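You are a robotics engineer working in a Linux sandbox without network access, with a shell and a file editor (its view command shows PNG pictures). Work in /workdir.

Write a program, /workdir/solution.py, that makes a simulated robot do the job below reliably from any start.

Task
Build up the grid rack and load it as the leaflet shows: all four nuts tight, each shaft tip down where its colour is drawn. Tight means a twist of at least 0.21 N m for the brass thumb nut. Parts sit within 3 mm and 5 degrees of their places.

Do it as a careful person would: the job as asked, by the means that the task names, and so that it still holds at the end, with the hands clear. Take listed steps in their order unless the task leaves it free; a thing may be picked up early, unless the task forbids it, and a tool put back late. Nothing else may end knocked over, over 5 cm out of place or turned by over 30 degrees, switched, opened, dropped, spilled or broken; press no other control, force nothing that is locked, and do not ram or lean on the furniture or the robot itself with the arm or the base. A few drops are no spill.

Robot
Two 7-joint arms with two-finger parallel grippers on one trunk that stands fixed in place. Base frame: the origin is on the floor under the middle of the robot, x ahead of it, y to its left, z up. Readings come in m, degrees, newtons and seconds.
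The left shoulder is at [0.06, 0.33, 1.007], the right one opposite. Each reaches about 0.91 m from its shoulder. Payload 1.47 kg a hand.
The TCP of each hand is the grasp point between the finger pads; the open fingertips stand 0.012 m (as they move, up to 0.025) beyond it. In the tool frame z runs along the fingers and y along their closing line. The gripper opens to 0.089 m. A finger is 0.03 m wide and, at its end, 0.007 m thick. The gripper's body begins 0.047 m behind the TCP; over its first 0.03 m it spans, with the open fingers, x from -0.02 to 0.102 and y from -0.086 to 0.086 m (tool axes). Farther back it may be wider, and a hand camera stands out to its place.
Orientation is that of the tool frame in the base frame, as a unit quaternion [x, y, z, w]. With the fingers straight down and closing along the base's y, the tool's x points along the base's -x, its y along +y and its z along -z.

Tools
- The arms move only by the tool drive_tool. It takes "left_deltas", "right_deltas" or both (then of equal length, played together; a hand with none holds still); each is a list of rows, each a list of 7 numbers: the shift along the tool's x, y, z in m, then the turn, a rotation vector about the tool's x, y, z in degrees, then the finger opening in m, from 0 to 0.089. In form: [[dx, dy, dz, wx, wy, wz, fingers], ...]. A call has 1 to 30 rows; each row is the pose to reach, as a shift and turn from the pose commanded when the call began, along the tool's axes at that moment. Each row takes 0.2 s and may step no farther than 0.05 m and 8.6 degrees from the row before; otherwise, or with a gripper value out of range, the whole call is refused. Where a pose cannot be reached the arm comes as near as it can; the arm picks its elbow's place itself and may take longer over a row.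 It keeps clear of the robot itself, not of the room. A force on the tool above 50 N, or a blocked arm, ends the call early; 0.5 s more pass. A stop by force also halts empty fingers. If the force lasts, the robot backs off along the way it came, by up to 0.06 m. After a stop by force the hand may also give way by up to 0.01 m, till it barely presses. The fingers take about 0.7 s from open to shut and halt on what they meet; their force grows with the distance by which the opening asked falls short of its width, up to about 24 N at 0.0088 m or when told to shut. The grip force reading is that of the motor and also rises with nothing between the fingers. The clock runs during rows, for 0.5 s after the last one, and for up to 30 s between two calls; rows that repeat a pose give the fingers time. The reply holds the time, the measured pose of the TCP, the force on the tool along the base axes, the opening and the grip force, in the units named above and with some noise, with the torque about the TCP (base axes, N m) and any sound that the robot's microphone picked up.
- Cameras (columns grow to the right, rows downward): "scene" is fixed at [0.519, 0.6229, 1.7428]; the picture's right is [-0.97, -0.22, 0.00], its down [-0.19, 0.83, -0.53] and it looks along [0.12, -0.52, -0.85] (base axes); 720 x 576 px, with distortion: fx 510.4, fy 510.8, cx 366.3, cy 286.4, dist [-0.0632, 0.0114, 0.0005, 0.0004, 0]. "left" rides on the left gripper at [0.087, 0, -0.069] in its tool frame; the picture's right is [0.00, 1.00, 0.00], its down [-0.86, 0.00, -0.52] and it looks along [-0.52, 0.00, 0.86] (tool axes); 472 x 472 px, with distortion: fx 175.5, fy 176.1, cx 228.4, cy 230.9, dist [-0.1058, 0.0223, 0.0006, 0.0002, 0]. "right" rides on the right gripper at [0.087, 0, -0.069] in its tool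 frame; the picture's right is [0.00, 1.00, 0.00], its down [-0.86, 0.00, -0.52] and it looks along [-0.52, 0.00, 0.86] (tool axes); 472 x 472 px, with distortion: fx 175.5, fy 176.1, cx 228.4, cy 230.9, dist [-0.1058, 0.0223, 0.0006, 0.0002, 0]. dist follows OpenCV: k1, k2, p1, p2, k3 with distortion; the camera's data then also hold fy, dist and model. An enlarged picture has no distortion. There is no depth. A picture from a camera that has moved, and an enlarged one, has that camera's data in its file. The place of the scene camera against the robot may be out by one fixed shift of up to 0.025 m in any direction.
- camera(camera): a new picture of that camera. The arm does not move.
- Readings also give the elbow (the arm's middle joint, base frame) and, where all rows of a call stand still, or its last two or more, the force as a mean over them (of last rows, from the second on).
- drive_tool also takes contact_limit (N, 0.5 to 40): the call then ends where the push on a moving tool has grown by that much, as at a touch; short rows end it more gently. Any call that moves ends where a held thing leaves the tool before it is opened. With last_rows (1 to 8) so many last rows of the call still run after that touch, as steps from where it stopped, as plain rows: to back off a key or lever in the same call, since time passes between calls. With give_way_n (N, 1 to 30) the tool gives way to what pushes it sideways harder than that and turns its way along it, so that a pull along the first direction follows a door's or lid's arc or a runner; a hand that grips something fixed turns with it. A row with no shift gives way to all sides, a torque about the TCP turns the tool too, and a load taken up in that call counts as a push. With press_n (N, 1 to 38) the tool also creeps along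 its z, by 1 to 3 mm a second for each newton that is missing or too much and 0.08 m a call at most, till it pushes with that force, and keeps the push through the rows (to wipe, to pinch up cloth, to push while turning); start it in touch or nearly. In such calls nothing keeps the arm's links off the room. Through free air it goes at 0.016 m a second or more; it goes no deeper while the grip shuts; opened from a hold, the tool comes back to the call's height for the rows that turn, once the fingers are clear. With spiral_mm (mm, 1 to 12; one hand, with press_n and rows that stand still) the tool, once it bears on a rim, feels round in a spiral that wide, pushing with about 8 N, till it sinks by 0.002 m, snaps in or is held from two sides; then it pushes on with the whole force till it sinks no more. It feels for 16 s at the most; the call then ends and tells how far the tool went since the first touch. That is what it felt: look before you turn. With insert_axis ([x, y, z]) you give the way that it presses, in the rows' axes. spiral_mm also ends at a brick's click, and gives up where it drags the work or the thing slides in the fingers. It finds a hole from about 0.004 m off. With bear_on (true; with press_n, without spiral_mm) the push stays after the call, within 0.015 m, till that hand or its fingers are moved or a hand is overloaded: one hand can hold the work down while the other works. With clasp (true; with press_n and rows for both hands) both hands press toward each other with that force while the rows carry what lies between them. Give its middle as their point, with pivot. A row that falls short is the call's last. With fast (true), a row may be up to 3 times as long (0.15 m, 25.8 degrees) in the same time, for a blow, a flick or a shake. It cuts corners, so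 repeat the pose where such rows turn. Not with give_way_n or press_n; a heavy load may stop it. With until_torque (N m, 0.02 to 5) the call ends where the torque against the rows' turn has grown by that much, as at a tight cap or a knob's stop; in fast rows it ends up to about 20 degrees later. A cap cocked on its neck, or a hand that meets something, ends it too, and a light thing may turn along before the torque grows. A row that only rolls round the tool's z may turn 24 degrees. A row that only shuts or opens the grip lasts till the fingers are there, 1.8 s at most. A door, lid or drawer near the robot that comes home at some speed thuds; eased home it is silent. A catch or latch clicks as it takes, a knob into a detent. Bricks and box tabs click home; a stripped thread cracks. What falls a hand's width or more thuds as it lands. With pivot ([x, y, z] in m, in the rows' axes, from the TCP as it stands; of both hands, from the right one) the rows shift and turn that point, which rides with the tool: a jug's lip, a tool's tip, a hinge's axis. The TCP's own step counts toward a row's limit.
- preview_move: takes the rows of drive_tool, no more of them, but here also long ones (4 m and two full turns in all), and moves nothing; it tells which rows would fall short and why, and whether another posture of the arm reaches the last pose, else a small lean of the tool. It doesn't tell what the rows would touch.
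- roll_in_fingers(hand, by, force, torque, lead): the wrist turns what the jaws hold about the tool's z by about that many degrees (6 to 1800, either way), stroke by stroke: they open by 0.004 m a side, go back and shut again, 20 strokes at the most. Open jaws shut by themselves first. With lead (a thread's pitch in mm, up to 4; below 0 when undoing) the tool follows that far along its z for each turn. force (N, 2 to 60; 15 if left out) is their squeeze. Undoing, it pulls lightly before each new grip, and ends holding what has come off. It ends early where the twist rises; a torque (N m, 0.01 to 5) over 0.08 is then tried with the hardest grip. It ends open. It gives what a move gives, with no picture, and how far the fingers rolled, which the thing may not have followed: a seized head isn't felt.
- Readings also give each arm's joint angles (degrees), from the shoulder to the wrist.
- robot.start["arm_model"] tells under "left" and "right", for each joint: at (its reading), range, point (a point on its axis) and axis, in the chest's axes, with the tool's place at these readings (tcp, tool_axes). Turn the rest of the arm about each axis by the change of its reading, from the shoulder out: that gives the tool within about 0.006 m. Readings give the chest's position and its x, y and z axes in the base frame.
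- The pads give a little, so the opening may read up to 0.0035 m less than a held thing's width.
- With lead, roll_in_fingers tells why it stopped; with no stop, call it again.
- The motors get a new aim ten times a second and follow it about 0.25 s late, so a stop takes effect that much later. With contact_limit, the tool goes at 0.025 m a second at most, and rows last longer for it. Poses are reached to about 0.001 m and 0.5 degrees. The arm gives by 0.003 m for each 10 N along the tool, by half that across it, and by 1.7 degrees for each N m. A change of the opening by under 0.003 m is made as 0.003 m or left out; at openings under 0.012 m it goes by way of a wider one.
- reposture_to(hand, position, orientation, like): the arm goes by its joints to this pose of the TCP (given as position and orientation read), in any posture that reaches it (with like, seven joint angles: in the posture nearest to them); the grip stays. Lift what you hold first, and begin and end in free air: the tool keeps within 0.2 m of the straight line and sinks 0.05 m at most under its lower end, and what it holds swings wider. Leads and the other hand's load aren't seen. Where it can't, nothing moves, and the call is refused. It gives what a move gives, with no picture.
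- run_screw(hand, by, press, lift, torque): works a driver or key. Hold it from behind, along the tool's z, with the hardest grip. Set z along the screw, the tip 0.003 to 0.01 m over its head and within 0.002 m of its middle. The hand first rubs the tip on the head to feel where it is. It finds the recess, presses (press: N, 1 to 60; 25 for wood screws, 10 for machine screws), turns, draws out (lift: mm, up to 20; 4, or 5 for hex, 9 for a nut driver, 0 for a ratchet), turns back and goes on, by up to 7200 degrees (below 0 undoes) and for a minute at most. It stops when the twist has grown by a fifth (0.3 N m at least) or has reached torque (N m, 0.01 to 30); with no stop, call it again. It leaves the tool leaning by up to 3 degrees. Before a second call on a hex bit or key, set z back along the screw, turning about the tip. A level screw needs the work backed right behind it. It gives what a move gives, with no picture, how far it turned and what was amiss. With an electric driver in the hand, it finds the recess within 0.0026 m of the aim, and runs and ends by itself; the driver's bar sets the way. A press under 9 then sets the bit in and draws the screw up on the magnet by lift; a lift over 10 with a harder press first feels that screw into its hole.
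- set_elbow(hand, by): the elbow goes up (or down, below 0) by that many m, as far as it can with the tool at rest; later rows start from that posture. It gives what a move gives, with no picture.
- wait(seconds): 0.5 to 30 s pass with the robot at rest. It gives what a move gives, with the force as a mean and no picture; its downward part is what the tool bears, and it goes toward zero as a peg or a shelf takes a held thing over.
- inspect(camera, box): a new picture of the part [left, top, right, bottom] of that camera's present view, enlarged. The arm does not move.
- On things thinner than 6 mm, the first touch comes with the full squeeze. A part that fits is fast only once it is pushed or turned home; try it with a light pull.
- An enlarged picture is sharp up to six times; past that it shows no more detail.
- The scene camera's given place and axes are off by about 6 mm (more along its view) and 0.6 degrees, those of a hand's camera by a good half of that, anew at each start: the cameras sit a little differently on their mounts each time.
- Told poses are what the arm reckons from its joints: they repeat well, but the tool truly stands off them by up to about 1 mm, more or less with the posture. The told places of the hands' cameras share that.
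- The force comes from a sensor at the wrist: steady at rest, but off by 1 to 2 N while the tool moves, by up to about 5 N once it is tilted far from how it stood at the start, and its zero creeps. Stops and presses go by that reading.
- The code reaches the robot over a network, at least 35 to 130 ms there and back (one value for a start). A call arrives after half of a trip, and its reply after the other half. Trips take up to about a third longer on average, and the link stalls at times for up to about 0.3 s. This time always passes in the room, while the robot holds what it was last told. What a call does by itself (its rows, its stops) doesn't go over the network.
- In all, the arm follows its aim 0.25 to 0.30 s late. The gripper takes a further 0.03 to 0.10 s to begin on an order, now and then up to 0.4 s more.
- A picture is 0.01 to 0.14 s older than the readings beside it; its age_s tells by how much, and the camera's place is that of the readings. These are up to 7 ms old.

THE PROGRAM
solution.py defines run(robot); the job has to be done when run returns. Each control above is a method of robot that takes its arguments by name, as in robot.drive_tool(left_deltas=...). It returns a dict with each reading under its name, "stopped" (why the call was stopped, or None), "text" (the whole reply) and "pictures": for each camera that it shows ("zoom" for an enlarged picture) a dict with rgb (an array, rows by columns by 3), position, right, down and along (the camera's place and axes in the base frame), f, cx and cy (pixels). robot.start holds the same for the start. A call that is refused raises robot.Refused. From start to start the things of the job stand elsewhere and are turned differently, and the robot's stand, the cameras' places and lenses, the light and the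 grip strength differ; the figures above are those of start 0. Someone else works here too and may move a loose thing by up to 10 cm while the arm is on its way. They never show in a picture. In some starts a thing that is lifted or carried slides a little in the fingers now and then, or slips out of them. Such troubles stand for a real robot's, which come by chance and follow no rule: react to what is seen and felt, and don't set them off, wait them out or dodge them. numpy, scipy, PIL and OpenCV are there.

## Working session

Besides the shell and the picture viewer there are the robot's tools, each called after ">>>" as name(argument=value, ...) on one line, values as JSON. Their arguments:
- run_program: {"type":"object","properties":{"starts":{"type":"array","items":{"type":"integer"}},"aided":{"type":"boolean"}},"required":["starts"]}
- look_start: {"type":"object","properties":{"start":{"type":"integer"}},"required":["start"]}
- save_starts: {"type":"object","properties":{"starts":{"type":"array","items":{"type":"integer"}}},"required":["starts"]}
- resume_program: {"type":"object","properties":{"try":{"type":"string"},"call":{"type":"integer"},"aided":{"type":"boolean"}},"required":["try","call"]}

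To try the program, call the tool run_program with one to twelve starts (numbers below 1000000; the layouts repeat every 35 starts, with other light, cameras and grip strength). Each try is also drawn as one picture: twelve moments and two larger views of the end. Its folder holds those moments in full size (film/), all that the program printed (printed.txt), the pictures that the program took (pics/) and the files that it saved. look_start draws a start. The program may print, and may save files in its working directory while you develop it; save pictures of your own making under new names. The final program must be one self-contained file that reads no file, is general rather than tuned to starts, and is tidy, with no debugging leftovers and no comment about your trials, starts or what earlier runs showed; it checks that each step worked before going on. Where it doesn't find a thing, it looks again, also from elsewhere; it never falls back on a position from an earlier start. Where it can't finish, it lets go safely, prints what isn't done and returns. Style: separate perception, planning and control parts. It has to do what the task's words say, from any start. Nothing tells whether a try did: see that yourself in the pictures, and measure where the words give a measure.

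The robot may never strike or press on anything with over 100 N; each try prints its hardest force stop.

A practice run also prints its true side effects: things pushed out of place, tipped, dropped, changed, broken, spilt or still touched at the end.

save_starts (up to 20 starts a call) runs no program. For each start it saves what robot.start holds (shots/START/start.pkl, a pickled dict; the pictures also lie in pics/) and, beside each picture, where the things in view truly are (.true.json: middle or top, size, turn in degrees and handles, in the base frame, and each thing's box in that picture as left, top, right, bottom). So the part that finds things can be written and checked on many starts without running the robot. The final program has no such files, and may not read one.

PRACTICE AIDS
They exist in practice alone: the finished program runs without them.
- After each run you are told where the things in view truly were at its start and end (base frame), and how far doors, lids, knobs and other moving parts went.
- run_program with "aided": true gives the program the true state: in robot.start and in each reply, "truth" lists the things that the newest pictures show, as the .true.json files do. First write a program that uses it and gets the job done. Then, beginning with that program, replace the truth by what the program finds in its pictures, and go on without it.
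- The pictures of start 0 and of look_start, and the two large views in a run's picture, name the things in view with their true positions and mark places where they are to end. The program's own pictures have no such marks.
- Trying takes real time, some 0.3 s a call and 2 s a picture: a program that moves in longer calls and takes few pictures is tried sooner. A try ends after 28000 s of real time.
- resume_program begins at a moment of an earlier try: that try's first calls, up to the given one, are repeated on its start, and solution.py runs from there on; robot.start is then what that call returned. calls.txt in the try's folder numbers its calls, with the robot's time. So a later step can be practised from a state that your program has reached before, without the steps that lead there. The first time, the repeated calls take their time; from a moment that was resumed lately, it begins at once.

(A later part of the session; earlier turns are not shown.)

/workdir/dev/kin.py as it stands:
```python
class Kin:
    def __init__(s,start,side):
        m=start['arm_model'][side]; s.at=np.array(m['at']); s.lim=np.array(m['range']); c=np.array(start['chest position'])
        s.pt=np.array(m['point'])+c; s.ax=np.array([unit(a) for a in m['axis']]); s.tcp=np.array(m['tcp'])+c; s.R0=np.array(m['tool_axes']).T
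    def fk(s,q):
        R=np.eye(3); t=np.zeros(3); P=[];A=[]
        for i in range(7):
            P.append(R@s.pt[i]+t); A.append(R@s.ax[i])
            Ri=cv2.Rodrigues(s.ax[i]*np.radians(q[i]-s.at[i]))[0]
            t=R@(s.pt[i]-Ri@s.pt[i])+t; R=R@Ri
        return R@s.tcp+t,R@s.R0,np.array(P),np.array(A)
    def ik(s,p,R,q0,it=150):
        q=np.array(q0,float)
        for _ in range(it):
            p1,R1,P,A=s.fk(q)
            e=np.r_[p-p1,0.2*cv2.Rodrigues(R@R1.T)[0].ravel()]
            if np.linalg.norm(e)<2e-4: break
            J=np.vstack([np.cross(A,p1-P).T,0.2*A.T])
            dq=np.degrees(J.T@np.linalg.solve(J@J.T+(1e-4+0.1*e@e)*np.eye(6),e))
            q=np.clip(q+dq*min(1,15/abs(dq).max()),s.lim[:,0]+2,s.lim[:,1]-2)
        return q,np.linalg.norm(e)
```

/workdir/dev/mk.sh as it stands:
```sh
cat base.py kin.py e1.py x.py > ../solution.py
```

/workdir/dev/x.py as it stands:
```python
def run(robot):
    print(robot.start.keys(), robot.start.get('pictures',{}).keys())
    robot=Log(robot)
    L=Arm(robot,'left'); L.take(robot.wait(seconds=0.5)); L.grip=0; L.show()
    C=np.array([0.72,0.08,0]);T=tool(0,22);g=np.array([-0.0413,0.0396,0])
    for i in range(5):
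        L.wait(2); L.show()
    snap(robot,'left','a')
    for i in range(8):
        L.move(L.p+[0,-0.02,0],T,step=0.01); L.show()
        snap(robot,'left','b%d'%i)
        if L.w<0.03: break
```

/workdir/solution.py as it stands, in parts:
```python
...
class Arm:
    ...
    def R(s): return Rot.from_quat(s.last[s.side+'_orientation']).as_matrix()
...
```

View /workdir/pics/a.png

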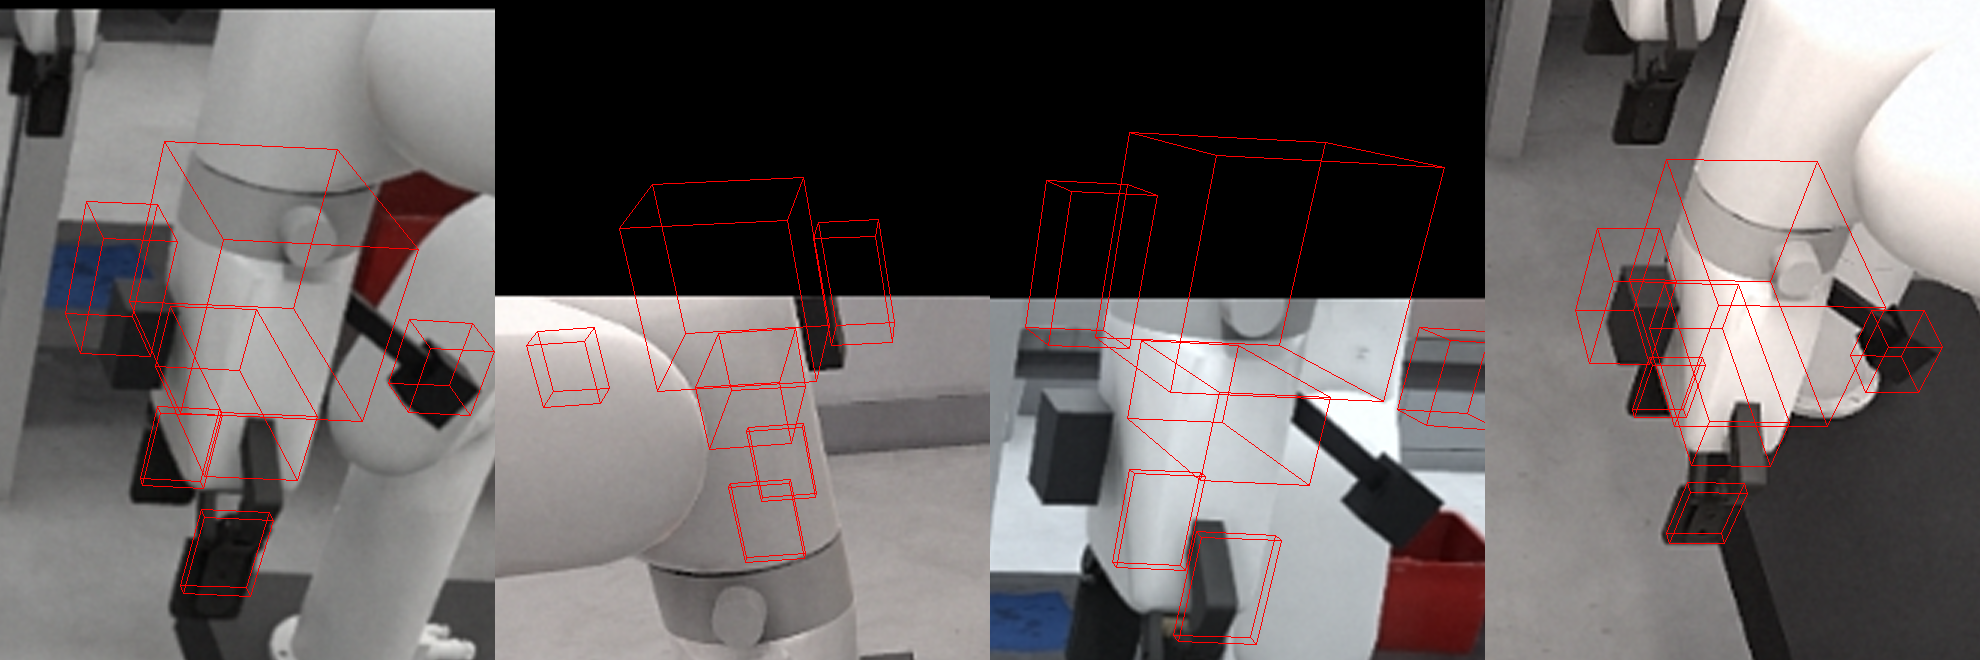

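```bash
mkdir -p /workdir/src; cd /workdir/src
cat > a_head.py <<'EOF'
"""Builds the grid rack and loads it as the leaflet shows.

The file has four parts: perception (pictures to places), planning (places to
tool poses and arm postures), control (poses to robot calls) and the job.
Lengths are in metres, angles in degrees, forces in newtons.
"""
import itertools
from collections import namedtuple

import cv2
import numpy as np
from scipy.optimize import least_squares
from scipy.spatial.transform import Rotation

# ---------------------------------------------------------------------------
# Sizes of the parts. The rack's frame has its origin in the middle of the
# lower plate's top face, x toward the back row and y to the left.
# ---------------------------------------------------------------------------
PLATE_HALF = (0.090, 0.135)
PLATE_THICKNESS = 0.003
CELLS = [(i * 0.0413, j * 0.0792) for i in (1, -1) for j in (1, 0, -1)]
CORNERS = [(i * 0.074, j * 0.119) for i in (1, -1) for j in (-1, 1)]
SQUARE_HALF = 0.0143
CELL_RADIUS = 0.0223
CORNER_HOLE_RADIUS = 0.0052
NEST_HALF = (0.100, 0.165)
NEST_DEPTH = 0.034
TABLE_DEPTH = 0.040
STUD_RADIUS = 0.004
STUD_HEIGHT = 0.126
SPACER_RADIUS = 0.0113
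SPACER_BORE_RADIUS = 0.0055
SPACER_LENGTH = 0.106
DECK_HEIGHT = SPACER_LENGTH + PLATE_THICKNESS
NUT_RADIUS = 0.014
NUT_HEIGHT = 0.015
THREAD_PITCH = 0.00125
SHAFT_LENGTH = 0.180
HEAD_RADIUS = 0.022
HEAD_LENGTH = 0.044
BODY_RADIUS = 0.016

# The hand, in the tool frame.
FINGER_HALF_WIDTH = 0.015
FULL_OPENING = 0.089
CAMERA_IN_TOOL = np.array([0.087, 0.0, -0.069])

SIDES = ("left", "right")
UP = np.array([0.0, 0.0, 1.0])

Pose = namedtuple("Pose", "p R")


class Failure(Exception):
    """A step could not be done."""


def unit(vector):
    vector = np.asarray(vector, float)
    return vector / np.linalg.norm(vector)


def rotation(axis, degrees):
    return Rotation.from_rotvec(unit(axis) * np.radians(degrees)).as_matrix()


def heading(vector):
    return np.degrees(np.arctan2(vector[1], vector[0]))


def level(yaw):
    """The level unit vector with this heading."""
    return np.array([np.cos(np.radians(yaw)), np.sin(np.radians(yaw)), 0.0])


def wrapped(degrees, period=360.0):
    return (degrees + period / 2) % period - period / 2


def angle_between(first, second):
    return np.degrees(Rotation.from_matrix(first.T @ second).magnitude())


def upright(position, yaw):
    return Pose(np.asarray(position, float), rotation(UP, yaw))


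def at(frame, x, y, z=0.0):
    """A point of a frame, in base coordinates."""
    return frame.p + frame.R @ np.array([x, y, z])


def shifted(pose, shift):
    return Pose(pose.p + shift, pose.R)


def turned(pose, centre, axis, degrees):
    turn = rotation(axis, degrees)
    return Pose(centre + turn @ (pose.p - centre), turn @ pose.R)


def compose(first, second):
    return Pose(first.p + first.R @ second.p, first.R @ second.R)


def inverse(pose):
    return Pose(-pose.R.T @ pose.p, pose.R.T)


def between(start, end, step, angle):
    """Poses that lead from start to end in even steps, without the start."""
    turn = Rotation.from_matrix(start.R.T @ end.R).as_rotvec()
    count = max(np.linalg.norm(end.p - start.p) / step, np.degrees(np.linalg.norm(turn)) / angle)
    count = max(1, int(np.ceil(count)))
    return [Pose(start.p + (end.p - start.p) * k / count,
                 start.R @ Rotation.from_rotvec(turn * k / count).as_matrix())
            for k in range(1, count + 1)]


def along(poses, step, angle):
    """The way through the poses in even steps, without the first pose."""
    return [pose for a, b in zip(poses, poses[1:]) for pose in between(a, b, step, angle)]


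EOF
cat > c_plan.py <<'EOF'
# ---------------------------------------------------------------------------
# Planning
# ---------------------------------------------------------------------------
def tool_axes(yaw, tilt):
    """The tool with its camera on top and its closing line level, leaning from
    straight down by tilt so that it points toward the heading yaw."""
    return rotation(UP, yaw) @ rotation([0, 1, 0], -tilt) @ np.diag([1.0, -1.0, -1.0])


def tool_at(point, yaw, tilt, in_tool=(0.0, 0.0, 0.0)):
    """The tool pose that brings a point of the tool frame to the given point."""
    axes = tool_axes(yaw, tilt)
    return Pose(np.asarray(point, float) - axes @ np.asarray(in_tool, float), axes)


def fingertip(opening):
    """How far the fingertips stand beyond the TCP; they swing on links."""
    return np.sqrt(0.055 ** 2 - (opening / 2 - 0.009) ** 2) - 0.030


def low_corner(opening):
    """The lowest corner of the pads of a leaning tool, in the tool frame."""
    return np.array([-FINGER_HALF_WIDTH, 0.0, fingertip(opening)])


def finger_spheres(opening):
    tip, half = fingertip(opening), opening / 2
    return np.array([(x, side * (half + 0.0035), tip - back, 0.004) for side in (-1, 1)
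                     for x in (-0.0115, 0.0, 0.0115) for back in (0.0035, 0.013, 0.024, 0.035)])


def hand_spheres(opening):
    """The hand without its pads as rows of x, y, z and radius in the tool frame."""
    tip, half = fingertip(opening), opening / 2
    spheres = [(0.090, 0, -0.073, 0.022), (0.060, 0, -0.095, 0.012), (0, 0, -0.067, 0.021),
               (-0.046, 0, -0.094, 0.022), (-0.046, 0, -0.115, 0.022),
               (0, 0, -0.165, 0.042), (0, 0, -0.205, 0.044), (0, 0, -0.245, 0.046)]
    for side in (-1, 1):
        spheres += [(0, side * (half + 0.011), tip - 0.047, 0.013),
                    (0, side * (half + 0.023), tip - 0.061, 0.014),
                    (0, side * (half + 0.061) / 2, (tip - 0.152) / 2, 0.014),
                    (0, side * 0.031, -0.067, 0.021), (0, side * 0.022, -0.095, 0.032),
                    (0, side * 0.012, -0.130, 0.040)]
    return np.array(spheres, float)


Box = namedtuple("Box", "frame half")


def post(foot, radius, height):
    return Box(upright(foot + UP * height / 2, 0.0), np.array([radius, radius, height / 2]))


def slab(frame, half, bottom, top):
    return Box(Pose(at(frame, 0, 0, (bottom + top) / 2), frame.R),
               np.array([half[0], half[1], (top - bottom) / 2]))


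def clearance(centres, radii, boxes):
    """The least gap between spheres (the last axis but one) and the boxes."""
    gap = np.full(centres.shape[:-1], np.inf)
    for box in boxes:
        out = np.abs((centres - box.frame.p) @ box.frame.R) - box.half
        distance = np.linalg.norm(np.maximum(out, 0), axis=-1) + np.minimum(out.max(-1), 0)
        gap = np.minimum(gap, distance)
    return (gap - radii).min(-1)


def tool_clearance(poses, spheres, boxes):
    centres = np.array([pose.p + spheres[:, :3] @ pose.R.T for pose in poses])
    return clearance(centres, spheres[:, 3], boxes).min()


class ArmModel:
    """Kinematics of one arm; every method works on many postures at once."""

    def __init__(self, start, side):
        model = start["arm_model"][side]
        chest, axes = np.array(start["chest position"]), np.array(start["chest axes"])
        self.zero = np.array(model["at"])
        self.low, self.high = np.array(model["range"]).T
        self.points = chest + np.array(model["point"]) @ axes
        self.axes = np.array([unit(axis) for axis in model["axis"]]) @ axes
        self.tcp = chest + np.array(model["tcp"]) @ axes
        self.tool = Rotation.from_matrix((np.array(model["tool_axes"]) @ axes).T).as_matrix()
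        self.cross = np.array([np.cross(np.eye(3), axis) for axis in self.axes])
        self.shoulder = self.points[0]
        self.stretch = (np.linalg.norm(self.points[3] - self.shoulder)
                        + np.linalg.norm(self.points[4] - self.points[3]))
        wrist = self.tool.T @ (self.tcp - self.points[4])
        self.wrist_back, self.wrist_aside = wrist[2], np.hypot(wrist[0], wrist[1])

    def bearing(self, point):
        return heading(point - self.shoulder)

    def spare_reach(self, pose):
        """How much farther the arm could stretch with the tool at this pose."""
        back = pose.p - pose.R[:, 2] * self.wrist_back - self.shoulder
        ahead = back @ pose.R[:, 2]
        aside = np.linalg.norm(back - ahead * pose.R[:, 2])
        return self.stretch - np.hypot(ahead, aside - self.wrist_aside)

    def forward(self, joints):
        """TCP, tool axes, and a point and an axis for each joint."""
        change = np.radians(joints - self.zero)[:, :, None, None]
        turns = np.eye(3) + np.sin(change) * self.cross + (1 - np.cos(change)) * (self.cross @ self.cross)
        turn, shift = np.tile(np.eye(3), (len(joints), 1, 1)), np.zeros((len(joints), 3))
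        points, axes = [], []
        for k in range(7):
            points.append(turn @ self.points[k] + shift)
            axes.append(turn @ self.axes[k])
            turn = turn @ turns[:, k]
            shift = points[-1] - turn @ self.points[k]
        return turn @ self.tcp + shift, turn @ self.tool, np.stack(points, 1), np.stack(axes, 1)

    def solve(self, pose, joints, rounds):
        """Least joint motion toward a pose, as the arm itself moves; also gives the miss."""
        for k in range(rounds + 1):
            tcp, tool, points, axes = self.forward(joints)
            turn = Rotation.from_matrix(pose.R @ tool.transpose(0, 2, 1)).as_rotvec()
            error = np.hstack([pose.p - tcp, 0.2 * turn])
            miss = np.linalg.norm(error, axis=1)
            if k == rounds or miss.max() < 2e-4:
                break
            jacobian = np.concatenate([np.cross(axes, tcp[:, None] - points), 0.2 * axes], 2)
            normal = jacobian.transpose(0, 2, 1) @ jacobian
            normal += (2e-5 + 0.1 * miss ** 2)[:, None, None] * np.eye(6)
            step = np.degrees(jacobian @ np.linalg.solve(normal, error[:, :, None]))[:, :, 0]
            step /= np.maximum(1, np.abs(step).max(1, keepdims=True) / 15)
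            joints = np.clip(joints + step, self.low + 3, self.high - 3)
        return joints, miss

    def postures(self, pose):
        """Many postures, with the elbow roughly on top, that reach a pose."""
        swing = self.zero[0] + self.axes[0, 2] * wrapped(
            self.bearing(pose.p) - heading(np.cross(self.axes[1], UP)))
        middle = np.array([wrapped(swing), 20, 0, 100, 0, 10, 0])
        spread = np.array([50, 40, 60, 40, 110, 70, 110])
        seeds = middle + spread * np.random.default_rng(0).uniform(-1, 1, (64, 7))
        joints, miss = self.solve(pose, np.vstack([middle, seeds]), 40)
        return joints[miss < 5e-4]

    def follow(self, joints, poses):
        """The postures along a way (poses by postures by 7) and the worst miss of each."""
        track, worst = [joints], np.zeros(len(joints))
        for pose in poses:
            joints, miss = self.solve(pose, joints, 4)
            track.append(joints)
            worst = np.maximum(worst, miss)
        return np.array(track), worst

    def link_spheres(self, joints):
        """Centres and radii of spheres along the upper arm, the forearm and the wrist."""
        tcp, tool, points, _ = self.forward(joints)
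        elbow, wrist = points[:, 3], points[:, 4]
        centres = [elbow + (wrist - elbow) * t for t in (0, 0.25, 0.5, 0.75, 1)]
        centres += [(elbow + self.shoulder) / 2, (wrist + tcp - tool[:, :, 2] * self.wrist_back) / 2]
        return np.stack(centres, 1), np.array([0.07, 0.06, 0.055, 0.052, 0.052, 0.07, 0.05])

    def all_spheres(self, joints, hand):
        """The links' spheres together with spheres that ride on the tool."""
        tcp, tool, _, _ = self.forward(joints)
        centres, radii = self.link_spheres(joints)
        riding = tcp[:, None] + hand[:, :3] @ tool.transpose(0, 2, 1)
        return np.concatenate([centres, riding], 1), np.concatenate([radii, hand[:, 3]])

    def strain(self, joints, poses, boxes):
        """How ill each posture suits the way through the poses; infinite if not at all."""
        way = along(poses, 0.025, 6.0)
        track, miss = self.follow(joints, way)
        margin = np.minimum(track - self.low, self.high - track)
        cost = (np.maximum(0, 45 - margin.min(0)) ** 2).sum(1) / 400
        cost += np.maximum(0, 45 - track[:, :, 3].min(0)) ** 2 / 200
        if way:
            steps = np.linalg.norm(np.diff(track, axis=0), axis=2)
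            cost += steps.mean(0) / 10 + steps.max(0) ** 2 / 400
        centres, radii = self.link_spheres(track.reshape(-1, 7))
        gap = clearance(centres, radii, boxes).reshape(track.shape[:2]).min(0)
        elbow = centres[:, 0].reshape(*track.shape[:2], 3) - self.shoulder
        wrist = centres[:, 4].reshape(*track.shape[:2], 3) - self.shoulder
        aside = np.cross(UP, wrist)
        swing = np.abs((elbow * aside).sum(2)) / np.linalg.norm(aside, axis=2)
        cost += (swing.max(0) / 0.12) ** 2 + np.maximum(0, 0.05 - gap) ** 2 / 0.0003
        cost += np.maximum(0, 0.03 - elbow[:, :, 2].min(0)) * 30
        return np.where((miss < 0.0015) & (gap > 0.005), cost, np.inf)

    def best_posture(self, poses, boxes, now):
        """The posture in which to begin the way through the poses, and its strain."""
        joints = self.postures(poses[0])
        if not len(joints):
            return None, np.inf
        cost = self.strain(joints, poses, boxes)
        best = np.argmin(cost + np.abs(joints - now).max(1) / 150)
        return joints[best], cost[best]


EOF
cat > ../dev/tk.py <<'EOF'
import pickle,time
exec(open('/workdir/src/a_head.py').read()+open('/workdir/src/c_plan.py').read())
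np.set_printoptions(precision=3, suppress=True, linewidth=160)
st=pickle.load(open('/workdir/shots/0/start.pkl','rb'))
A={s:ArmModel(st,s) for s in SIDES}
table=[slab(upright([1,0,0.74],0),(2,2),-0.1,0)]
if __name__=='__main__':
  for s in SIDES:
    a=A[s]; print(a.stretch,a.wrist_back,a.wrist_aside)
    for p in ([0.794,0.199,0.9],[0.844,-0.039,0.9],[0.646,0.199,0.9],[0.646,-0.039,0.9]):
        p=np.array(p); b=a.bearing(p)
        for tilt in (47,60):
          for half in (30,45):
            t=time.time(); P=[tool_at(p,b+d,tilt,low_corner(0.028)) for d in (0,half,0,-half,0)]
            q,c=a.best_posture(P,table,np.zeros(7)); print(s,p,tilt,half,q,round(c,2),round(a.spare_reach(P[1]),3),round(time.time()-t,2))
EOF
python3 ../dev/tk.py
```

```text
0.6488654993829743 0.2467604385246629 0.07592875594342453
left [0.794 0.199 0.9  ] 47 30 [  9.661  33.429   0.309 100.568  -1.639  -0.995   1.385] 3.37 0.118 0.05
left [0.794 0.199 0.9  ] 47 45 [  9.661  33.429   0.309 100.568  -1.639  -0.995   1.385] 3.15 0.088 0.07
left [0.794 0.199 0.9  ] 60 30 [ -21.91    40.756   34.19    90.288 -132.273    9.034  111.594] 2.99 0.145 0.05
left [0.794 0.199 0.9  ] 60 45 [ 13.325  36.152  -5.316 107.562  -6.224 -23.797   7.876] 6.0 0.11 0.08
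left [ 0.844 -0.039  0.9  ] 47 30 [24.819 60.647  0.695 52.681 -1.139 19.678  0.605] 5.07 -0.001 0.05
left [ 0.844 -0.039  0.9  ] 47 45 [25.202 60.645 -0.003 52.684  0.004 19.674  0.001] inf -0.031 0.07
left [ 0.844 -0.039  0.9  ] 60 30 [24.363 58.124  0.159 67.062 -6.442 -5.213  5.926] 3.15 0.025 0.05
left [ 0.844 -0.039  0.9  ] 60 45 [25.2   58.096  0.001 67.176  0.003 -5.27   0.001] inf -0.008 0.08
left [0.646 0.199 0.9  ] 47 30 [ -21.5     15.196   26.064  119.442 -105.815   -1.958   94.977] 1.09 0.261 0.05
left [0.646 0.199 0.9  ] 47 45 [ -21.5     15.196   26.064  119.442 -105.815   -1.958   94.977] 1.19 0.228 0.07
left [0.646 0.199 0.9  ] 60 30 [ 10.853  16.957   2.012 141.234   0.725 -38.183  -0.98 ] 2.99 0.289 0.05
left [0.646 0.199 0.9  ] 60 45 [ 10.853  16.957   2.012 141.234   0.725 -38.183  -0.98 ] 2.69 0.25 0.08
left [ 0.646 -0.039  0.9  ] 47 30 [ -1.75   30.735  31.725 104.971 -79.662   6.436  64.159] 4.55 0.171 0.05
left [ 0.646 -0.039  0.9  ] 47 45 [ -1.75   30.735  31.725 104.971 -79.662   6.436  64.159] 4.52 0.14 0.08
left [ 0.646 -0.039  0.9  ] 60 30 [ 70.671  43.143 -56.545 115.083 -40.126 -38.462  61.232] 3.84 0.198 0.05
left [ 0.646 -0.039  0.9  ] 60 45 [ 65.099  37.898 -47.14  116.905 -34.507 -35.082  49.916] 5.07 0.162 0.07
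0.6488560529178358 0.2468222553789437 0.07595257895326238
right [0.794 0.199 0.9  ] 47 30 None inf -0.039 0.02
right [0.794 0.199 0.9  ] 47 45 None inf -0.068 0.02
right [0.794 0.199 0.9  ] 60 30 [35.772 71.462  0.008 42.371  0.003  6.164 -0.013] inf -0.013 0.05
right [0.794 0.199 0.9  ] 60 45 [35.772 71.462  0.008 42.371  0.003  6.164 -0.013] inf -0.046 0.07
right [ 0.844 -0.039  0.9  ] 47 30 [20.703 51.47  -0.457 69.176  0.952 12.352 -0.635] 2.06 0.029 0.04
right [ 0.844 -0.039  0.9  ] 47 45 [  7.916  53.433  17.706  67.253 -33.209  15.438  20.701] 6.34 -0.001 0.06
right [ 0.844 -0.039  0.9  ] 60 30 [ 20.437  51.302   1.51   79.613   7.715 -11.024  -8.09 ] 3.66 0.055 0.05
right [ 0.844 -0.039  0.9  ] 60 45 [ 20.381  51.272   0.574  79.757   2.875 -11.047  -3.025] 3.65 0.021 0.06
right [0.646 0.199 0.9  ] 47 30 [42.061 41.266  0.006 87.143  0.003  4.588 -0.013] 2.66 0.075 0.04
right [0.646 0.199 0.9  ] 47 45 [42.061 41.266  0.006 87.143  0.003  4.588 -0.013] 2.43 0.045 0.06
right [0.646 0.199 0.9  ] 60 30 [ 40.344  42.86    3.923  95.206   7.473 -18.209  -8.844] 4.46 0.102 0.06
right [0.646 0.199 0.9  ] 60 45 [ 40.761  42.829   2.969  95.276   5.652 -18.188  -6.69 ] 4.53 0.067 0.08
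right [ 0.646 -0.039  0.9  ] 47 30 [ -7.142  23.811  28.221 112.109 -87.125   2.168  74.054] 5.77 0.208 0.05
right [ 0.646 -0.039  0.9  ] 47 45 [ -7.142  23.811  28.221 112.109 -87.125   2.168  74.054] 5.77 0.177 0.07
right [ 0.646 -0.039  0.9  ] 60 30 [-14.008  35.329  53.846 126.188  32.21  -39.16  -47.527] 4.38 0.236 0.05
right [ 0.646 -0.039  0.9  ] 60 45 [-12.348  33.952  51.301 126.576  30.599 -38.407 -44.636] 5.64 0.199 0.07
```

```bash
cd /workdir/src; cat > d_control.py <<'EOF'
# ---------------------------------------------------------------------------
# Control
# ---------------------------------------------------------------------------
class Dropped(Failure):
    """The held thing has left the fingers."""


class Link:
    """The robot together with its newest readings."""

    def __init__(self, robot):
        self.robot = robot
        self.readings = dict(robot.start)

    def call(self, control, **arguments):
        try:
            reply = getattr(self.robot, control)(**arguments)
        except self.robot.Refused as refusal:
            raise Failure(f"{control} was refused: {refusal}") from refusal
        self.readings.update(reply)
        return reply


class Hand:
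    """One arm with its gripper."""

    def __init__(self, link, side):
        self.link, self.side = link, side
        self.model = ArmModel(link.robot.start, side)
        self.grip = FULL_OPENING
        self.load = np.zeros((0, 4))

    def reading(self, name):
        return np.array(self.link.readings[f"{self.side}_{name}"], float)

    @property
    def pose(self):
        return Pose(self.reading("position"), Rotation.from_quat(self.reading("orientation")).as_matrix())

    @property
    def joints(self):
        return self.reading("joint angles")

    @property
    def opening(self):
        return float(self.reading("opening"))

    def spheres(self, opening=None):
        opening = self.opening if opening is None else opening
        return np.vstack([finger_spheres(opening), hand_spheres(opening), self.load])

    def rest(self, seconds=0.5):
        """Stands still and gives the mean force on the tool."""
        self.link.call("wait", seconds=seconds)
        return self.reading("mean force")

    def drive(self, steps, **options):
        """Plays (pose, opening) steps, 30 a call. Gives the reason of an early end, or None."""
        for first in range(0, len(steps), 30):
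            origin = inverse(self.pose)
            rows = []
            for pose, opening in steps[first:first + 30]:
                local = compose(origin, pose)
                turn = Rotation.from_matrix(local.R).as_rotvec(degrees=True)
                rows.append([*map(float, local.p), *map(float, turn), float(opening)])
            reply = self.link.call("drive_tool", **{f"{self.side}_deltas": rows}, **options)
            self.grip = rows[-1][-1]
            if reply["stopped"] and "left the tool" in reply["stopped"]:
                self.load = np.zeros((0, 4))
                raise Dropped("the held part left the fingers")
            if reply["stopped"]:
                return reply["stopped"]
        return None

    def move(self, *poses, step=0.035, angle=7.0, opening=None, **options):
        """Goes through the poses in straight lines."""
        opening = self.grip if opening is None else opening
        way = along([self.pose, *poses], step, angle)
        return self.drive([(pose, opening) for pose in way], **options)

    def settle(self, pose, within=0.0004, tries=3):
        """Goes to a pose and takes out what is left of the miss."""
        for _ in range(tries):
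            if np.linalg.norm(self.pose.p - pose.p) < within and angle_between(self.pose.R, pose.R) < 0.3:
                break
            self.move(pose, step=0.02)

    def fingers(self, opening):
        self.drive([(self.pose, opening)])

    def reposture(self, pose, joints):
        quaternion = Rotation.from_matrix(pose.R).as_quat()
        self.link.call("reposture_to", hand=self.side, position=pose.p.tolist(),
                       orientation=quaternion.tolist(), like=joints.tolist())


EOF
cat > ../dev/dbg.py <<'EOF'
import time, pickle
from PIL import Image
np.set_printoptions(precision=4, suppress=True, linewidth=200)
class Log:
    STD=('time_s','left_position','left_orientation','left_ft_','left_opening','left_grasp','left_joint ','left_elbow','right_position','right_orientation','right_ft_','right_opening','right_grasp','right_joint ','right_elbow','chest ','left joints allow','right joints allow','left_mean','right_mean')
    def __init__(s,r): s.r=r; s.start=r.start; s.Refused=r.Refused; s.n=0; s.f=open('log.txt','w')
    def __getattr__(s,k):
        f=getattr(s.r,k)
        def g(**kw):
            s.n+=1
            r=f(**kw); x=[l for l in r['text'].split('\n') if not l.startswith(s.STD)]
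            if k in('inspect','camera'): s.f.write('#%d %s %s\n'%(s.n,k,kw)); return r
            if x: print('   #%d %s: %s'%(s.n,k,' | '.join(x)))
            o={a:(len(b) if a.endswith('deltas') else b) for a,b in kw.items() if a not in('position','orientation','like')}
            sd='left' if ('left_deltas' in kw or kw.get('hand')=='left') else 'right' if k!='wait' else getattr(s,'sd','left'); s.sd=sd
            if 'time_s' in r: s.f.write('#%d t%.0f %s %s p%s q%s F%s T%s w%s g%s %s\n'%(s.n,r['time_s'],k,o,r[sd+'_position'],[round(a) for a in r[sd+'_joint angles']],r[sd+'_ft_force'],r[sd+'_ft_torque'],r[sd+'_opening'],r[sd+'_grasp_force'],' | '.join(x))); s.f.flush()
            return r
        return g
def show(h,tag=''):
    print(tag,h.side[0],'t',h.link.readings['time_s'],'p',h.pose.p,'q',h.joints.round().astype(int),'F',h.reading('ft_force'),'T',h.reading('ft_torque'),'w',h.opening)
def shot(link,cam,name,box=None):
    p=link.robot.inspect(camera=cam,box=[int(b) for b in box])['pictures']['zoom'] if box is not None else link.robot.camera(camera=cam)['pictures'][cam]
    Image.fromarray(p['rgb']).save(name+'.png'); pickle.dump(p,open(name+'.pkl','wb')); return p
def tru(link,name,cam='scene'):
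    return [t for t in link.robot.camera(camera=cam)['truth'] if name in t['name']]
def enter(h,path,boxes):
    q,c=h.model.best_posture(path,boxes,h.joints); print('  enter',h.side,None if q is None else q.round(),round(c,1)); h.reposture(path[0],q)
EOF
cat > mk.sh <<'EOF'
cd /workdir/src
if [ -n "$1" ]; then cat [a-f]_*.py ../dev/dbg.py ../dev/$1 > ../solution.py; else cat [a-f]_*.py > ../solution.py; fi
python3 -m py_compile ../solution.py
EOF
cat > ../dev/x1.py <<'EOF'
def run(robot):
    t0=time.time(); link=Link(Log(robot)); L,R=Hand(link,'left'),Hand(link,'right')
    T=robot.start['truth']; P=np.array([t for t in T if 'plate' in t['name']][0]['centre']); P[2]=0.765
    C=np.array([P[0]-0.01,P[1]-0.33,0.78]); W=[slab(upright([1,0,0.74],0),(2,2),-0.1,0)]
    enter(R,[tool_at([0.5,-0.4,1.08],0,31)],W)
    sp=sorted([t['centre'] for t in T if 'spacer' in t['name']],key=lambda c:c[1])
    for c,(sx,sy) in zip(sp,CORNERS):
        c=np.array([c[0],c[1],0.838]); g=tool_at(c,L.model.bearing(c),51.6); s=C+[sx,sy,0.126+0.106-0.014+0.004]
        o=tool_at(s,L.model.bearing(s),51.6); path=[shifted(g,UP*0.2),g,shifted(g,UP*0.2)]
        if L.model.spare_reach(o)<0.02: print('skip'); continue
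        enter(L,path,W); L.move(g,opening=0.045); L.fingers(0); L.move(path[2])
        path=[shifted(o,UP*0.02),shifted(o,-UP*0.14)]
        enter(L,path,W); L.settle(o); L.move(path[1],step=0.01,contact_limit=6); show(L,'in')
        L.fingers(0.045); L.move(path[0])
    th=22; g=np.array([-0.0413-0.003,0.0396,0.008])
    a=tool_at(P+g,0,th); b=tool_at(C+g+UP*0.109,0,th); ha=shifted(a,UP*0.16); hb=shifted(b,UP*0.036)
    enter(L,[shifted(a,UP*0.23),a,ha,hb,b],W)
    L.move(shifted(a,UP*0.04),opening=0.066); L.settle(shifted(a,UP*0.04)); L.move(a,step=0.01,contact_limit=4); L.fingers(0); show(L,'grip')
    try:
        L.move(shifted(a,UP*0.02),step=0.005); L.move(ha,step=0.02); show(L,'up'); print(tru(link,'plate','left'))
        for k in range(2):
            L.move(hb,step=0.02); show(L,'over'); print(tru(link,'plate','left'))
            L.move(ha,step=0.02); show(L,'back')
        L.move(hb,step=0.02); L.settle(shifted(b,UP*0.024)); show(L,'over'); print(tru(link,'plate','left'));shot(link,'left','pl')
        L.move(shifted(b,-UP*0.008),step=0.005,contact_limit=5); show(L,'down'); print(tru(link,'plate','left'))
        L.fingers(0.066); L.move(shifted(b,UP*0.08))
    except Dropped: show(L,'DROPPED')
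    print(time.time()-t0)
EOF
sh mk.sh x1.py
```

```text
(no output)
```

>>> run_program(starts=[35,2,3], aided=true)

```text
start 35: the program ran to its end; ended at 138 s after 71 calls; force stops 0; side effects: none; picture: runs/007_start35/film.png
truly, at the start (base frame, m): grid plate middle [0.73, 0.41, 0.763], turned -90.0 degrees; tall spacer middle [0.582, 0.487, 0.799], turned -90.0 degrees; tall spacer middle [0.582, 0.422, 0.799], turned -90.0 degrees; tall spacer middle [0.582, 0.357, 0.799], turned -90.0 degrees; tall spacer middle [0.582, 0.292, 0.799], turned -90.0 degrees; red banded shaft middle [0.66, -0.14, 0.78], turned 0.0 degrees; blue banded shaft middle [0.66, -0.198, 0.78], turned 0.0 degrees; blue banded shaft middle [0.66, -0.256, 0.78], turned 0.0 degrees; red banded shaft middle [0.66, -0.314, 0.78], turned 0.0 degrees; blue banded shaft middle [0.66, -0.372, 0.78], turned 0.0 degrees; red banded shaft middle [0.66, -0.43, 0.78], turned 0.0 degrees; brass thumb nut middle [0.561, 0.2, 0.747], turned 134.0 degrees; brass thumb nut middle [0.583, 0.147, 0.747], turned 173.0 degrees; brass thumb nut middle [0.55, -0.004, 0.747], turned -95.0 degrees; brass thumb nut middle [0.819, -0.169, 0.747], turned 11.0 degrees
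truly, at the end (base frame, m): grid plate middle [0.721, 0.079, 0.889], turned -90.0 degrees; tall spacer middle [0.646, 0.2, 0.834], turned -119.0 degrees; tall spacer middle [0.646, -0.039, 0.834], turned -132.0 degrees; tall spacer middle [0.794, 0.199, 0.834], turned -103.0 degrees; tall spacer middle [0.794, -0.038, 0.834], turned -112.0 degrees; red banded shaft middle [0.66, -0.14, 0.78], turned 0.0 degrees; blue banded shaft middle [0.66, -0.198, 0.78], turned 0.0 degrees; blue banded shaft middle [0.66, -0.256, 0.78], turned 0.0 degrees; red banded shaft middle [0.66, -0.314, 0.78], turned 0.0 degrees; blue banded shaft middle [0.66, -0.372, 0.78], turned 0.0 degrees; red banded shaft middle [0.66, -0.43, 0.78], turned 0.0 degrees; brass thumb nut middle [0.561, 0.2, 0.747], turned 134.0 degrees; brass thumb nut middle [0.583, 0.147, 0.747], turned 173.0 degrees; brass thumb nut middle [0.55, -0.004, 0.747], turned -95.0 degrees; brass thumb nut middle [0.819, -0.169, 0.747], turned 11.0 degrees; leaflet middle [1.056, -0.068, 0.873], turned -97.0 degrees
se now lies on the row's line, as far along as the tool got
in l t 70.0 p [ 0.6456 -0.0384  0.8918] q [ 33  32  -1 115  -2 -18   3] F [ 2.3  0.3 -1.8] T [-0.05  0.11 -0.18] w 0.0225
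  enter left [-17. -10.   0. 143.  -0.  -4.   0.] 1.0
  enter left [ 13.   1.  -0. 133.  -0.  -6.   0.] 0.6
   #43 drive_tool: stopped in row 14 (left hand): the force on the tool changed by as much as was asked; the commanded pose now lies on the row's line, as far along as the tool got
in l t 90.5 p [0.6458 0.1997 0.8719] q [ 18  23  -7 136  -4 -30   5] F [ 0.9 -0.6  0.4] T [-0.03  0.22 -0.08] w 0.0229
  enter left [-10.  16.  -2.  98.   7.  44. -16.] 0.5
grip l t 103.7 p [0.6857 0.4496 0.7736] q [-12  36   2 108  12  14 -22] F [-1.5  1.2  1.5] T [-0.14  0.32 -0.25] w 0.05
up l t 108.6 p [0.6856 0.4494 0.9331] q [-12  20   0 105   8  34 -17] F [ 0.9  0.  -9.1] T [ 0.39  0.55 -0.01] w 0.05
[{'name': 'grid plate', 'centre': [0.731, 0.41, 0.923], 'size': [0.27, 0.18, 0.003], 'yaw': -90.0, 'tilt': 1, 'foot_top_z': [0.921, 0.926]}]
over l t 112.8 p [0.6744 0.1206 0.932 ] q [ 20  23   0 100 -13  37  29] F [ 0.9  0.  -8.9] T [0.41 0.5  0.01] w 0.05
[{'name': 'grid plate', 'centre': [0.719, 0.08, 0.922], 'size': [0.27, 0.18, 0.003], 'yaw': -90.0, 'tilt': 0, 'foot_top_z': [0.92, 0.925]}]
back l t 117.8 p [0.6847 0.4488 0.9349] q [-11  20  -1 105   7  34 -17] F [ 0.6  0.  -8.5] T [ 0.3   0.55 -0.05] w 0.05
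over l t 121.9 p [0.6758 0.1208 0.9342] q [ 20  23   0 100 -12  37  29] F [ 0.9  0.6 -8.7] T [ 0.31  0.54 -0.02] w 0.05
[{'name': 'grid plate', 'centre': [0.721, 0.081, 0.924], 'size': [0.27, 0.18, 0.003], 'yaw': -90.0, 'tilt': 0, 'foot_top_z': [0.922, 0.927]}]
back l t 126.1 p [0.6844 0.4487 0.9329] q [-11  20   0 105   7  34 -16] F [ 1.2  0.2 -8. ] T [ 0.34  0.61 -0.01] w 0.05
over l t 132.9 p [0.6759 0.12   0.9216] q [ 20  24   0 100 -13  37  30] F [ 1.3  0.3 -7.5] T [0.34 0.6  0.  ] w 0.05
[{'name': 'grid plate', 'centre': [0.721, 0.081, 0.911], 'size': [0.27, 0.18, 0.003], 'yaw': -90.0, 'tilt': 0, 'foot_top_z': [0.909, 0.913]}]
   #68 drive_tool: stopped in row 7 (left hand): the force on the tool changed by as much as was asked; the commanded pose now lies on the row's line, as far along as the tool got
down l t 135.5 p [0.6744 0.1192 0.899 ] q [ 20  25   0 102 -14  32  30] F [ 0.9  0.5 -5.9] T [ 0.05  0.65 -0.03] w 0.05
[{'name': 'grid plate', 'centre': [0.72, 0.079, 0.889], 'size': [0.27, 0.18, 0.003], 'yaw': -90.0, 'tilt': 0, 'foot_top_z': [0.887, 0.89]}]
164.94636583328247

start 2: the program ran to its end; ended at 139 s after 70 calls; force stops 0; side effects: none; picture: runs/007_start2/film.png
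truly, at the start (base frame, m): grid plate middle [0.73, 0.41, 0.763], turned -90.0 degrees; tall spacer middle [0.582, 0.487, 0.799], turned -90.0 degrees; tall spacer middle [0.582, 0.422, 0.799], turned -90.0 degrees; tall spacer middle [0.582, 0.357, 0.799], turned -90.0 degrees; tall spacer middle [0.582, 0.292, 0.799], turned -90.0 degrees; red banded shaft middle [0.66, -0.14, 0.78], turned 0.0 degrees; blue banded shaft middle [0.66, -0.198, 0.78], turned 0.0 degrees; blue banded shaft middle [0.66, -0.256, 0.78], turned 0.0 degrees; red banded shaft middle [0.66, -0.314, 0.78], turned 0.0 degrees; blue banded shaft middle [0.66, -0.372, 0.78], turned 0.0 degrees; red banded shaft middle [0.66, -0.43, 0.78], turned 0.0 degrees; brass thumb nut middle [0.58, 0.055, 0.747], turned -98.0 degrees; brass thumb nut middle [0.563, 0.199, 0.747], turned -115.0 degrees; brass thumb nut middle [0.583, 0.25, 0.747], turned -79.0 degrees; brass thumb nut middle [0.572, -0.026, 0.747], turned -33.0 degrees
truly, at the end (base frame, m): grid plate middle [0.721, 0.08, 0.888], turned -90.0 degrees; tall spacer middle [0.646, 0.2, 0.834], turned -119.0 degrees; tall spacer middle [0.646, -0.04, 0.834], turned -132.0 degrees; tall spacer middle [0.794, 0.199, 0.834], turned -103.0 degrees; tall spacer middle [0.793, -0.039, 0.834], turned -112.0 degrees; red banded shaft middle [0.66, -0.14, 0.78], turned 0.0 degrees; blue banded shaft middle [0.66, -0.198, 0.78], turned 0.0 degrees; blue banded shaft middle [0.66, -0.256, 0.78], turned 0.0 degrees; red banded shaft middle [0.66, -0.314, 0.78], turned 0.0 degrees; blue banded shaft middle [0.66, -0.372, 0.78], turned 0.0 degrees; red banded shaft middle [0.66, -0.43, 0.78], turned 0.0 degrees; brass thumb nut middle [0.58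, 0.055, 0.747], turned -98.0 degrees; brass thumb nut middle [0.563, 0.199, 0.747], turned -115.0 degrees; brass thumb nut middle [0.583, 0.25, 0.747], turned -79.0 degrees; brass thumb nut middle [0.572, -0.026, 0.747], turned -33.0 degrees; leaflet middle [1.078, 0.138, 0.873], turned -74.0 degrees
 pose now lies on the row's line, as far along as the tool got
in l t 68.4 p [ 0.6461 -0.0395  0.8725] q [ 33  34  -2 115  -3 -21   3] F [-0.1  0.3  0.2] T [0.15 0.02 0.05] w 0.0224
  enter left [-17. -10.  -0. 143.  -0.  -4.   0.] 1.0
  enter left [ 13.   1.  -0. 133.  -0.  -6.   0.] 0.6
   #42 drive_tool: stopped in row 14 (left hand): the force on the tool changed by as much as was asked; the commanded pose now lies on the row's line, as far along as the tool got
in l t 89.1 p [0.6457 0.1991 0.8714] q [ 17  23  -5 136  -3 -30   4] F [ 0.8 -0.5 -0.5] T [0.01 0.   0.03] w 0.0227
  enter left [-11.  16.  -2.  98.   7.  45. -16.] 0.5
grip l t 104.1 p [0.6855 0.45   0.7722] q [-12  37   2 108  13  14 -23] F [-2.4  0.4  0.7] T [ 0.02  0.11 -0.02] w 0.0501
up l t 108.6 p [0.6854 0.4506 0.9337] q [-11  20  -1 105   9  34 -18] F [ 0.2 -0.5 -9.2] T [0.44 0.43 0.04] w 0.0501
[{'name': 'grid plate', 'centre': [0.731, 0.411, 0.925], 'size': [0.27, 0.18, 0.003], 'yaw': -90.0, 'tilt': 1, 'foot_top_z': [0.922, 0.928]}]
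over l t 113.2 p [0.6751 0.1196 0.9325] q [ 20  23   0 100 -12  37  29] F [ 0.3 -0.3 -8.9] T [0.4  0.45 0.01] w 0.0501
[{'name': 'grid plate', 'centre': [0.72, 0.079, 0.924], 'size': [0.27, 0.18, 0.003], 'yaw': -90.0, 'tilt': 0, 'foot_top_z': [0.922, 0.926]}]
back l t 117.5 p [0.6855 0.4496 0.9336] q [-11  20  -1 105   8  34 -17] F [ 0.  -0.7 -9. ] T [0.47 0.42 0.04] w 0.0501
over l t 121.8 p [0.6749 0.1196 0.9335] q [ 20  23   0 100 -12  38  29] F [ 0.1 -0.3 -8.7] T [0.4  0.43 0.02] w 0.0501
[{'name': 'grid plate', 'centre': [0.719, 0.079, 0.924], 'size': [0.27, 0.18, 0.003], 'yaw': -90.0, 'tilt': 0, 'foot_top_z': [0.922, 0.927]}]
back l t 126.0 p [0.6851 0.4487 0.9325] q [-11  20   0 105   8  34 -17] F [ 0.3  0.3 -8.5] T [0.33 0.38 0.  ] w 0.0501
over l t 132.9 p [0.6759 0.1196 0.9216] q [ 21  24   0 100 -13  36  30] F [ 0.  -0.4 -8.8] T [0.41 0.43 0.02] w 0.0501
[{'name': 'grid plate', 'centre': [0.721, 0.08, 0.912], 'size': [0.27, 0.18, 0.003], 'yaw': -90.0, 'tilt': 0, 'foot_top_z': [0.91, 0.915]}]
   #67 drive_tool: stopped in row 7 (left hand): the force on the tool changed by as much as was asked; the commanded pose now lies on the row's line, as far along as the tool got
down l t 135.5 p [0.6758 0.1191 0.8974] q [ 21  26   0 102 -13  32  30] F [ 0.2 -0.4 -6.7] T [0.38 0.54 0.03] w 0.0501
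[{'name': 'grid plate', 'centre': [0.721, 0.079, 0.889], 'size': [0.27, 0.18, 0.003], 'yaw': -90.0, 'tilt': 0, 'foot_top_z': [0.887, 0.891]}]
162.19051146507263

start 3: the program ran to its end; ended at 138 s after 68 calls; force stops 1, the hardest at 53 N; side effects: none; picture: runs/007_start3/film.png
truly, at the start (base frame, m): grid plate middle [0.73, 0.41, 0.763], turned -90.0 degrees; tall spacer middle [0.582, 0.487, 0.799], turned -90.0 degrees; tall spacer middle [0.582, 0.422, 0.799], turned -90.0 degrees; tall spacer middle [0.582, 0.357, 0.799], turned -90.0 degrees; tall spacer middle [0.582, 0.292, 0.799], turned -90.0 degrees; red banded shaft middle [0.66, -0.14, 0.78], turned 0.0 degrees; blue banded shaft middle [0.66, -0.198, 0.78], turned 0.0 degrees; blue banded shaft middle [0.66, -0.256, 0.78], turned 0.0 degrees; red banded shaft middle [0.66, -0.314, 0.78], turned 0.0 degrees; blue banded shaft middle [0.66, -0.372, 0.78], turned 0.0 degrees; red banded shaft middle [0.66, -0.43, 0.78], turned 0.0 degrees; brass thumb nut middle [0.576, 0.177, 0.747], turned 24.0 degrees; brass thumb nut middle [0.563, -0.005, 0.747], turned 173.0 degrees; brass thumb nut middle [0.593, 0.052, 0.747], turned 130.0 degrees; brass thumb nut middle [0.573, -0.085, 0.747], turned -106.0 degrees
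truly, at the end (base frame, m): grid plate middle [0.727, 0.352, 0.767], turned -90.0 degrees; tall spacer middle [0.646, 0.199, 0.834], turned -115.0 degrees; tall spacer middle [0.646, -0.039, 0.834], turned -132.0 degrees; tall spacer middle [0.793, 0.199, 0.834], turned -86.0 degrees; tall spacer middle [0.795, -0.039, 0.834], turned -112.0 degrees; red banded shaft middle [0.66, -0.14, 0.78], turned 0.0 degrees; blue banded shaft middle [0.66, -0.198, 0.78], turned 0.0 degrees; blue banded shaft middle [0.66, -0.256, 0.78], turned 0.0 degrees; red banded shaft middle [0.66, -0.314, 0.78], turned 0.0 degrees; blue banded shaft middle [0.66, -0.372, 0.78], turned 0.0 degrees; red banded shaft middle [0.66, -0.43, 0.78], turned 0.0 degrees; brass thumb nut middle [0.576, 0.177, 0.747], turned 24.0 degrees; brass thumb nut middle [0.563, -0.005, 0.747], turned 173.0 degrees; brass thumb nut middle [0.593, 0.052, 0.747], turned 130.0 degrees; brass thumb nut middle [0.573, -0.085, 0.747], turned -106.0 degrees; leaflet middle [0.986, -0.073, 0.873], turned -87.0 degrees
h as was asked; the commanded pose now lies on the row's line, as far along as the tool got
in l t 91.1 p [0.6449 0.1995 0.8726] q [ 19  23  -8 136  -5 -31   6] F [-1.  -1.2 -0.6] T [-0.04 -0.12  0.03] w 0.0227
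  enter left [-11.  16.  -2.  98.   7.  44. -16.] 0.5
grip l t 103.2 p [0.6853 0.4497 0.7738] q [-13  36   2 108  12  14 -22] F [0.  0.  0.5] T [0.16 0.18 0.14] w 0.0501
up l t 106.8 p [0.6844 0.4499 0.9337] q [-12  20   0 105   8  34 -18] F [ 0.1  0.4 -9.1] T [ 0.32  0.42 -0.02] w 0.0501
[{'name': 'grid plate', 'centre': [0.73, 0.41, 0.924], 'size': [0.27, 0.18, 0.003], 'yaw': -90.0, 'tilt': 1, 'foot_top_z': [0.921, 0.927]}]
over l t 111.7 p [0.6759 0.1186 0.9337] q [ 20  23   1 100 -13  37  30] F [ 0.  -0.1 -8.8] T [ 0.36  0.4  -0.01] w 0.0501
[{'name': 'grid plate', 'centre': [0.721, 0.079, 0.924], 'size': [0.27, 0.18, 0.003], 'yaw': -90.0, 'tilt': 1, 'foot_top_z': [0.921, 0.927]}]
back l t 116.0 p [0.6857 0.4494 0.934 ] q [-12  20   0 104   7  34 -17] F [ 0.1  0.4 -8.8] T [ 0.3   0.44 -0.02] w 0.0493
over l t 120.0 p [0.6777 0.1386 0.9328] q [ 18  22   0 100 -12  37  27] F [-1.  21.2 -6.1] T [ 0.32  0.51 -0.84] w 0.0493
[{'name': 'grid plate', 'centre': [0.724, 0.099, 0.92], 'size': [0.27, 0.18, 0.003], 'yaw': -90.0, 'tilt': 5, 'foot_top_z': [0.906, 0.935]}]
back l t 124.0 p [0.6806 0.431  0.9299] q [-10  18   0 108   8  32 -15] F [-0.3  0.  -8.6] T [0.36 0.41 0.01] w 0.0493
   #59 drive_tool: stops so far: 1, the hardest at 53 N | stopped in row 7 (left hand): the force on the tool passed its limit at 53 N (the readings are from after the stop); the commanded pose is now the measured one
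   #60 drive_tool: stops so far: 1, the hardest at 53 N
   #61 drive_tool: stops so far: 1, the hardest at 53 N
   #62 drive_tool: stops so far: 1, the hardest at 53 N
over l t 133.3 p [0.6762 0.1201 0.92  ] q [ 20  24   0 100 -13  35  30] F [-0.4  0.3  0.1] T [-0.05 -0.05 -0.01] w 0.0
[{'name': 'grid plate', 'centre': [0.727, 0.352, 0.767], 'size': [0.27, 0.18, 0.003], 'yaw': -90.0, 'tilt': 2, 'foot_top_z': [0.761, 0.773]}]
   #65 drive_tool: stops so far: 1, the hardest at 53 N
down l t 135.6 p [0.676 0.12  0.889] q [ 21  26  -1 102 -14  32  31] F [-0.3  0.2  0.2] T [-0.04 -0.03 -0.01] w 0.0
[{'name': 'grid plate', 'centre': [0.727, 0.352, 0.767], 'size': [0.27, 0.18, 0.003], 'yaw': -90.0, 'tilt': 2, 'foot_top_z': [0.761, 0.773]}]
   #67 drive_tool: stops so far: 1, the hardest at 53 N
   #68 drive_tool: stops so far: 1, the hardest at 53 N
164.0242202281952
```

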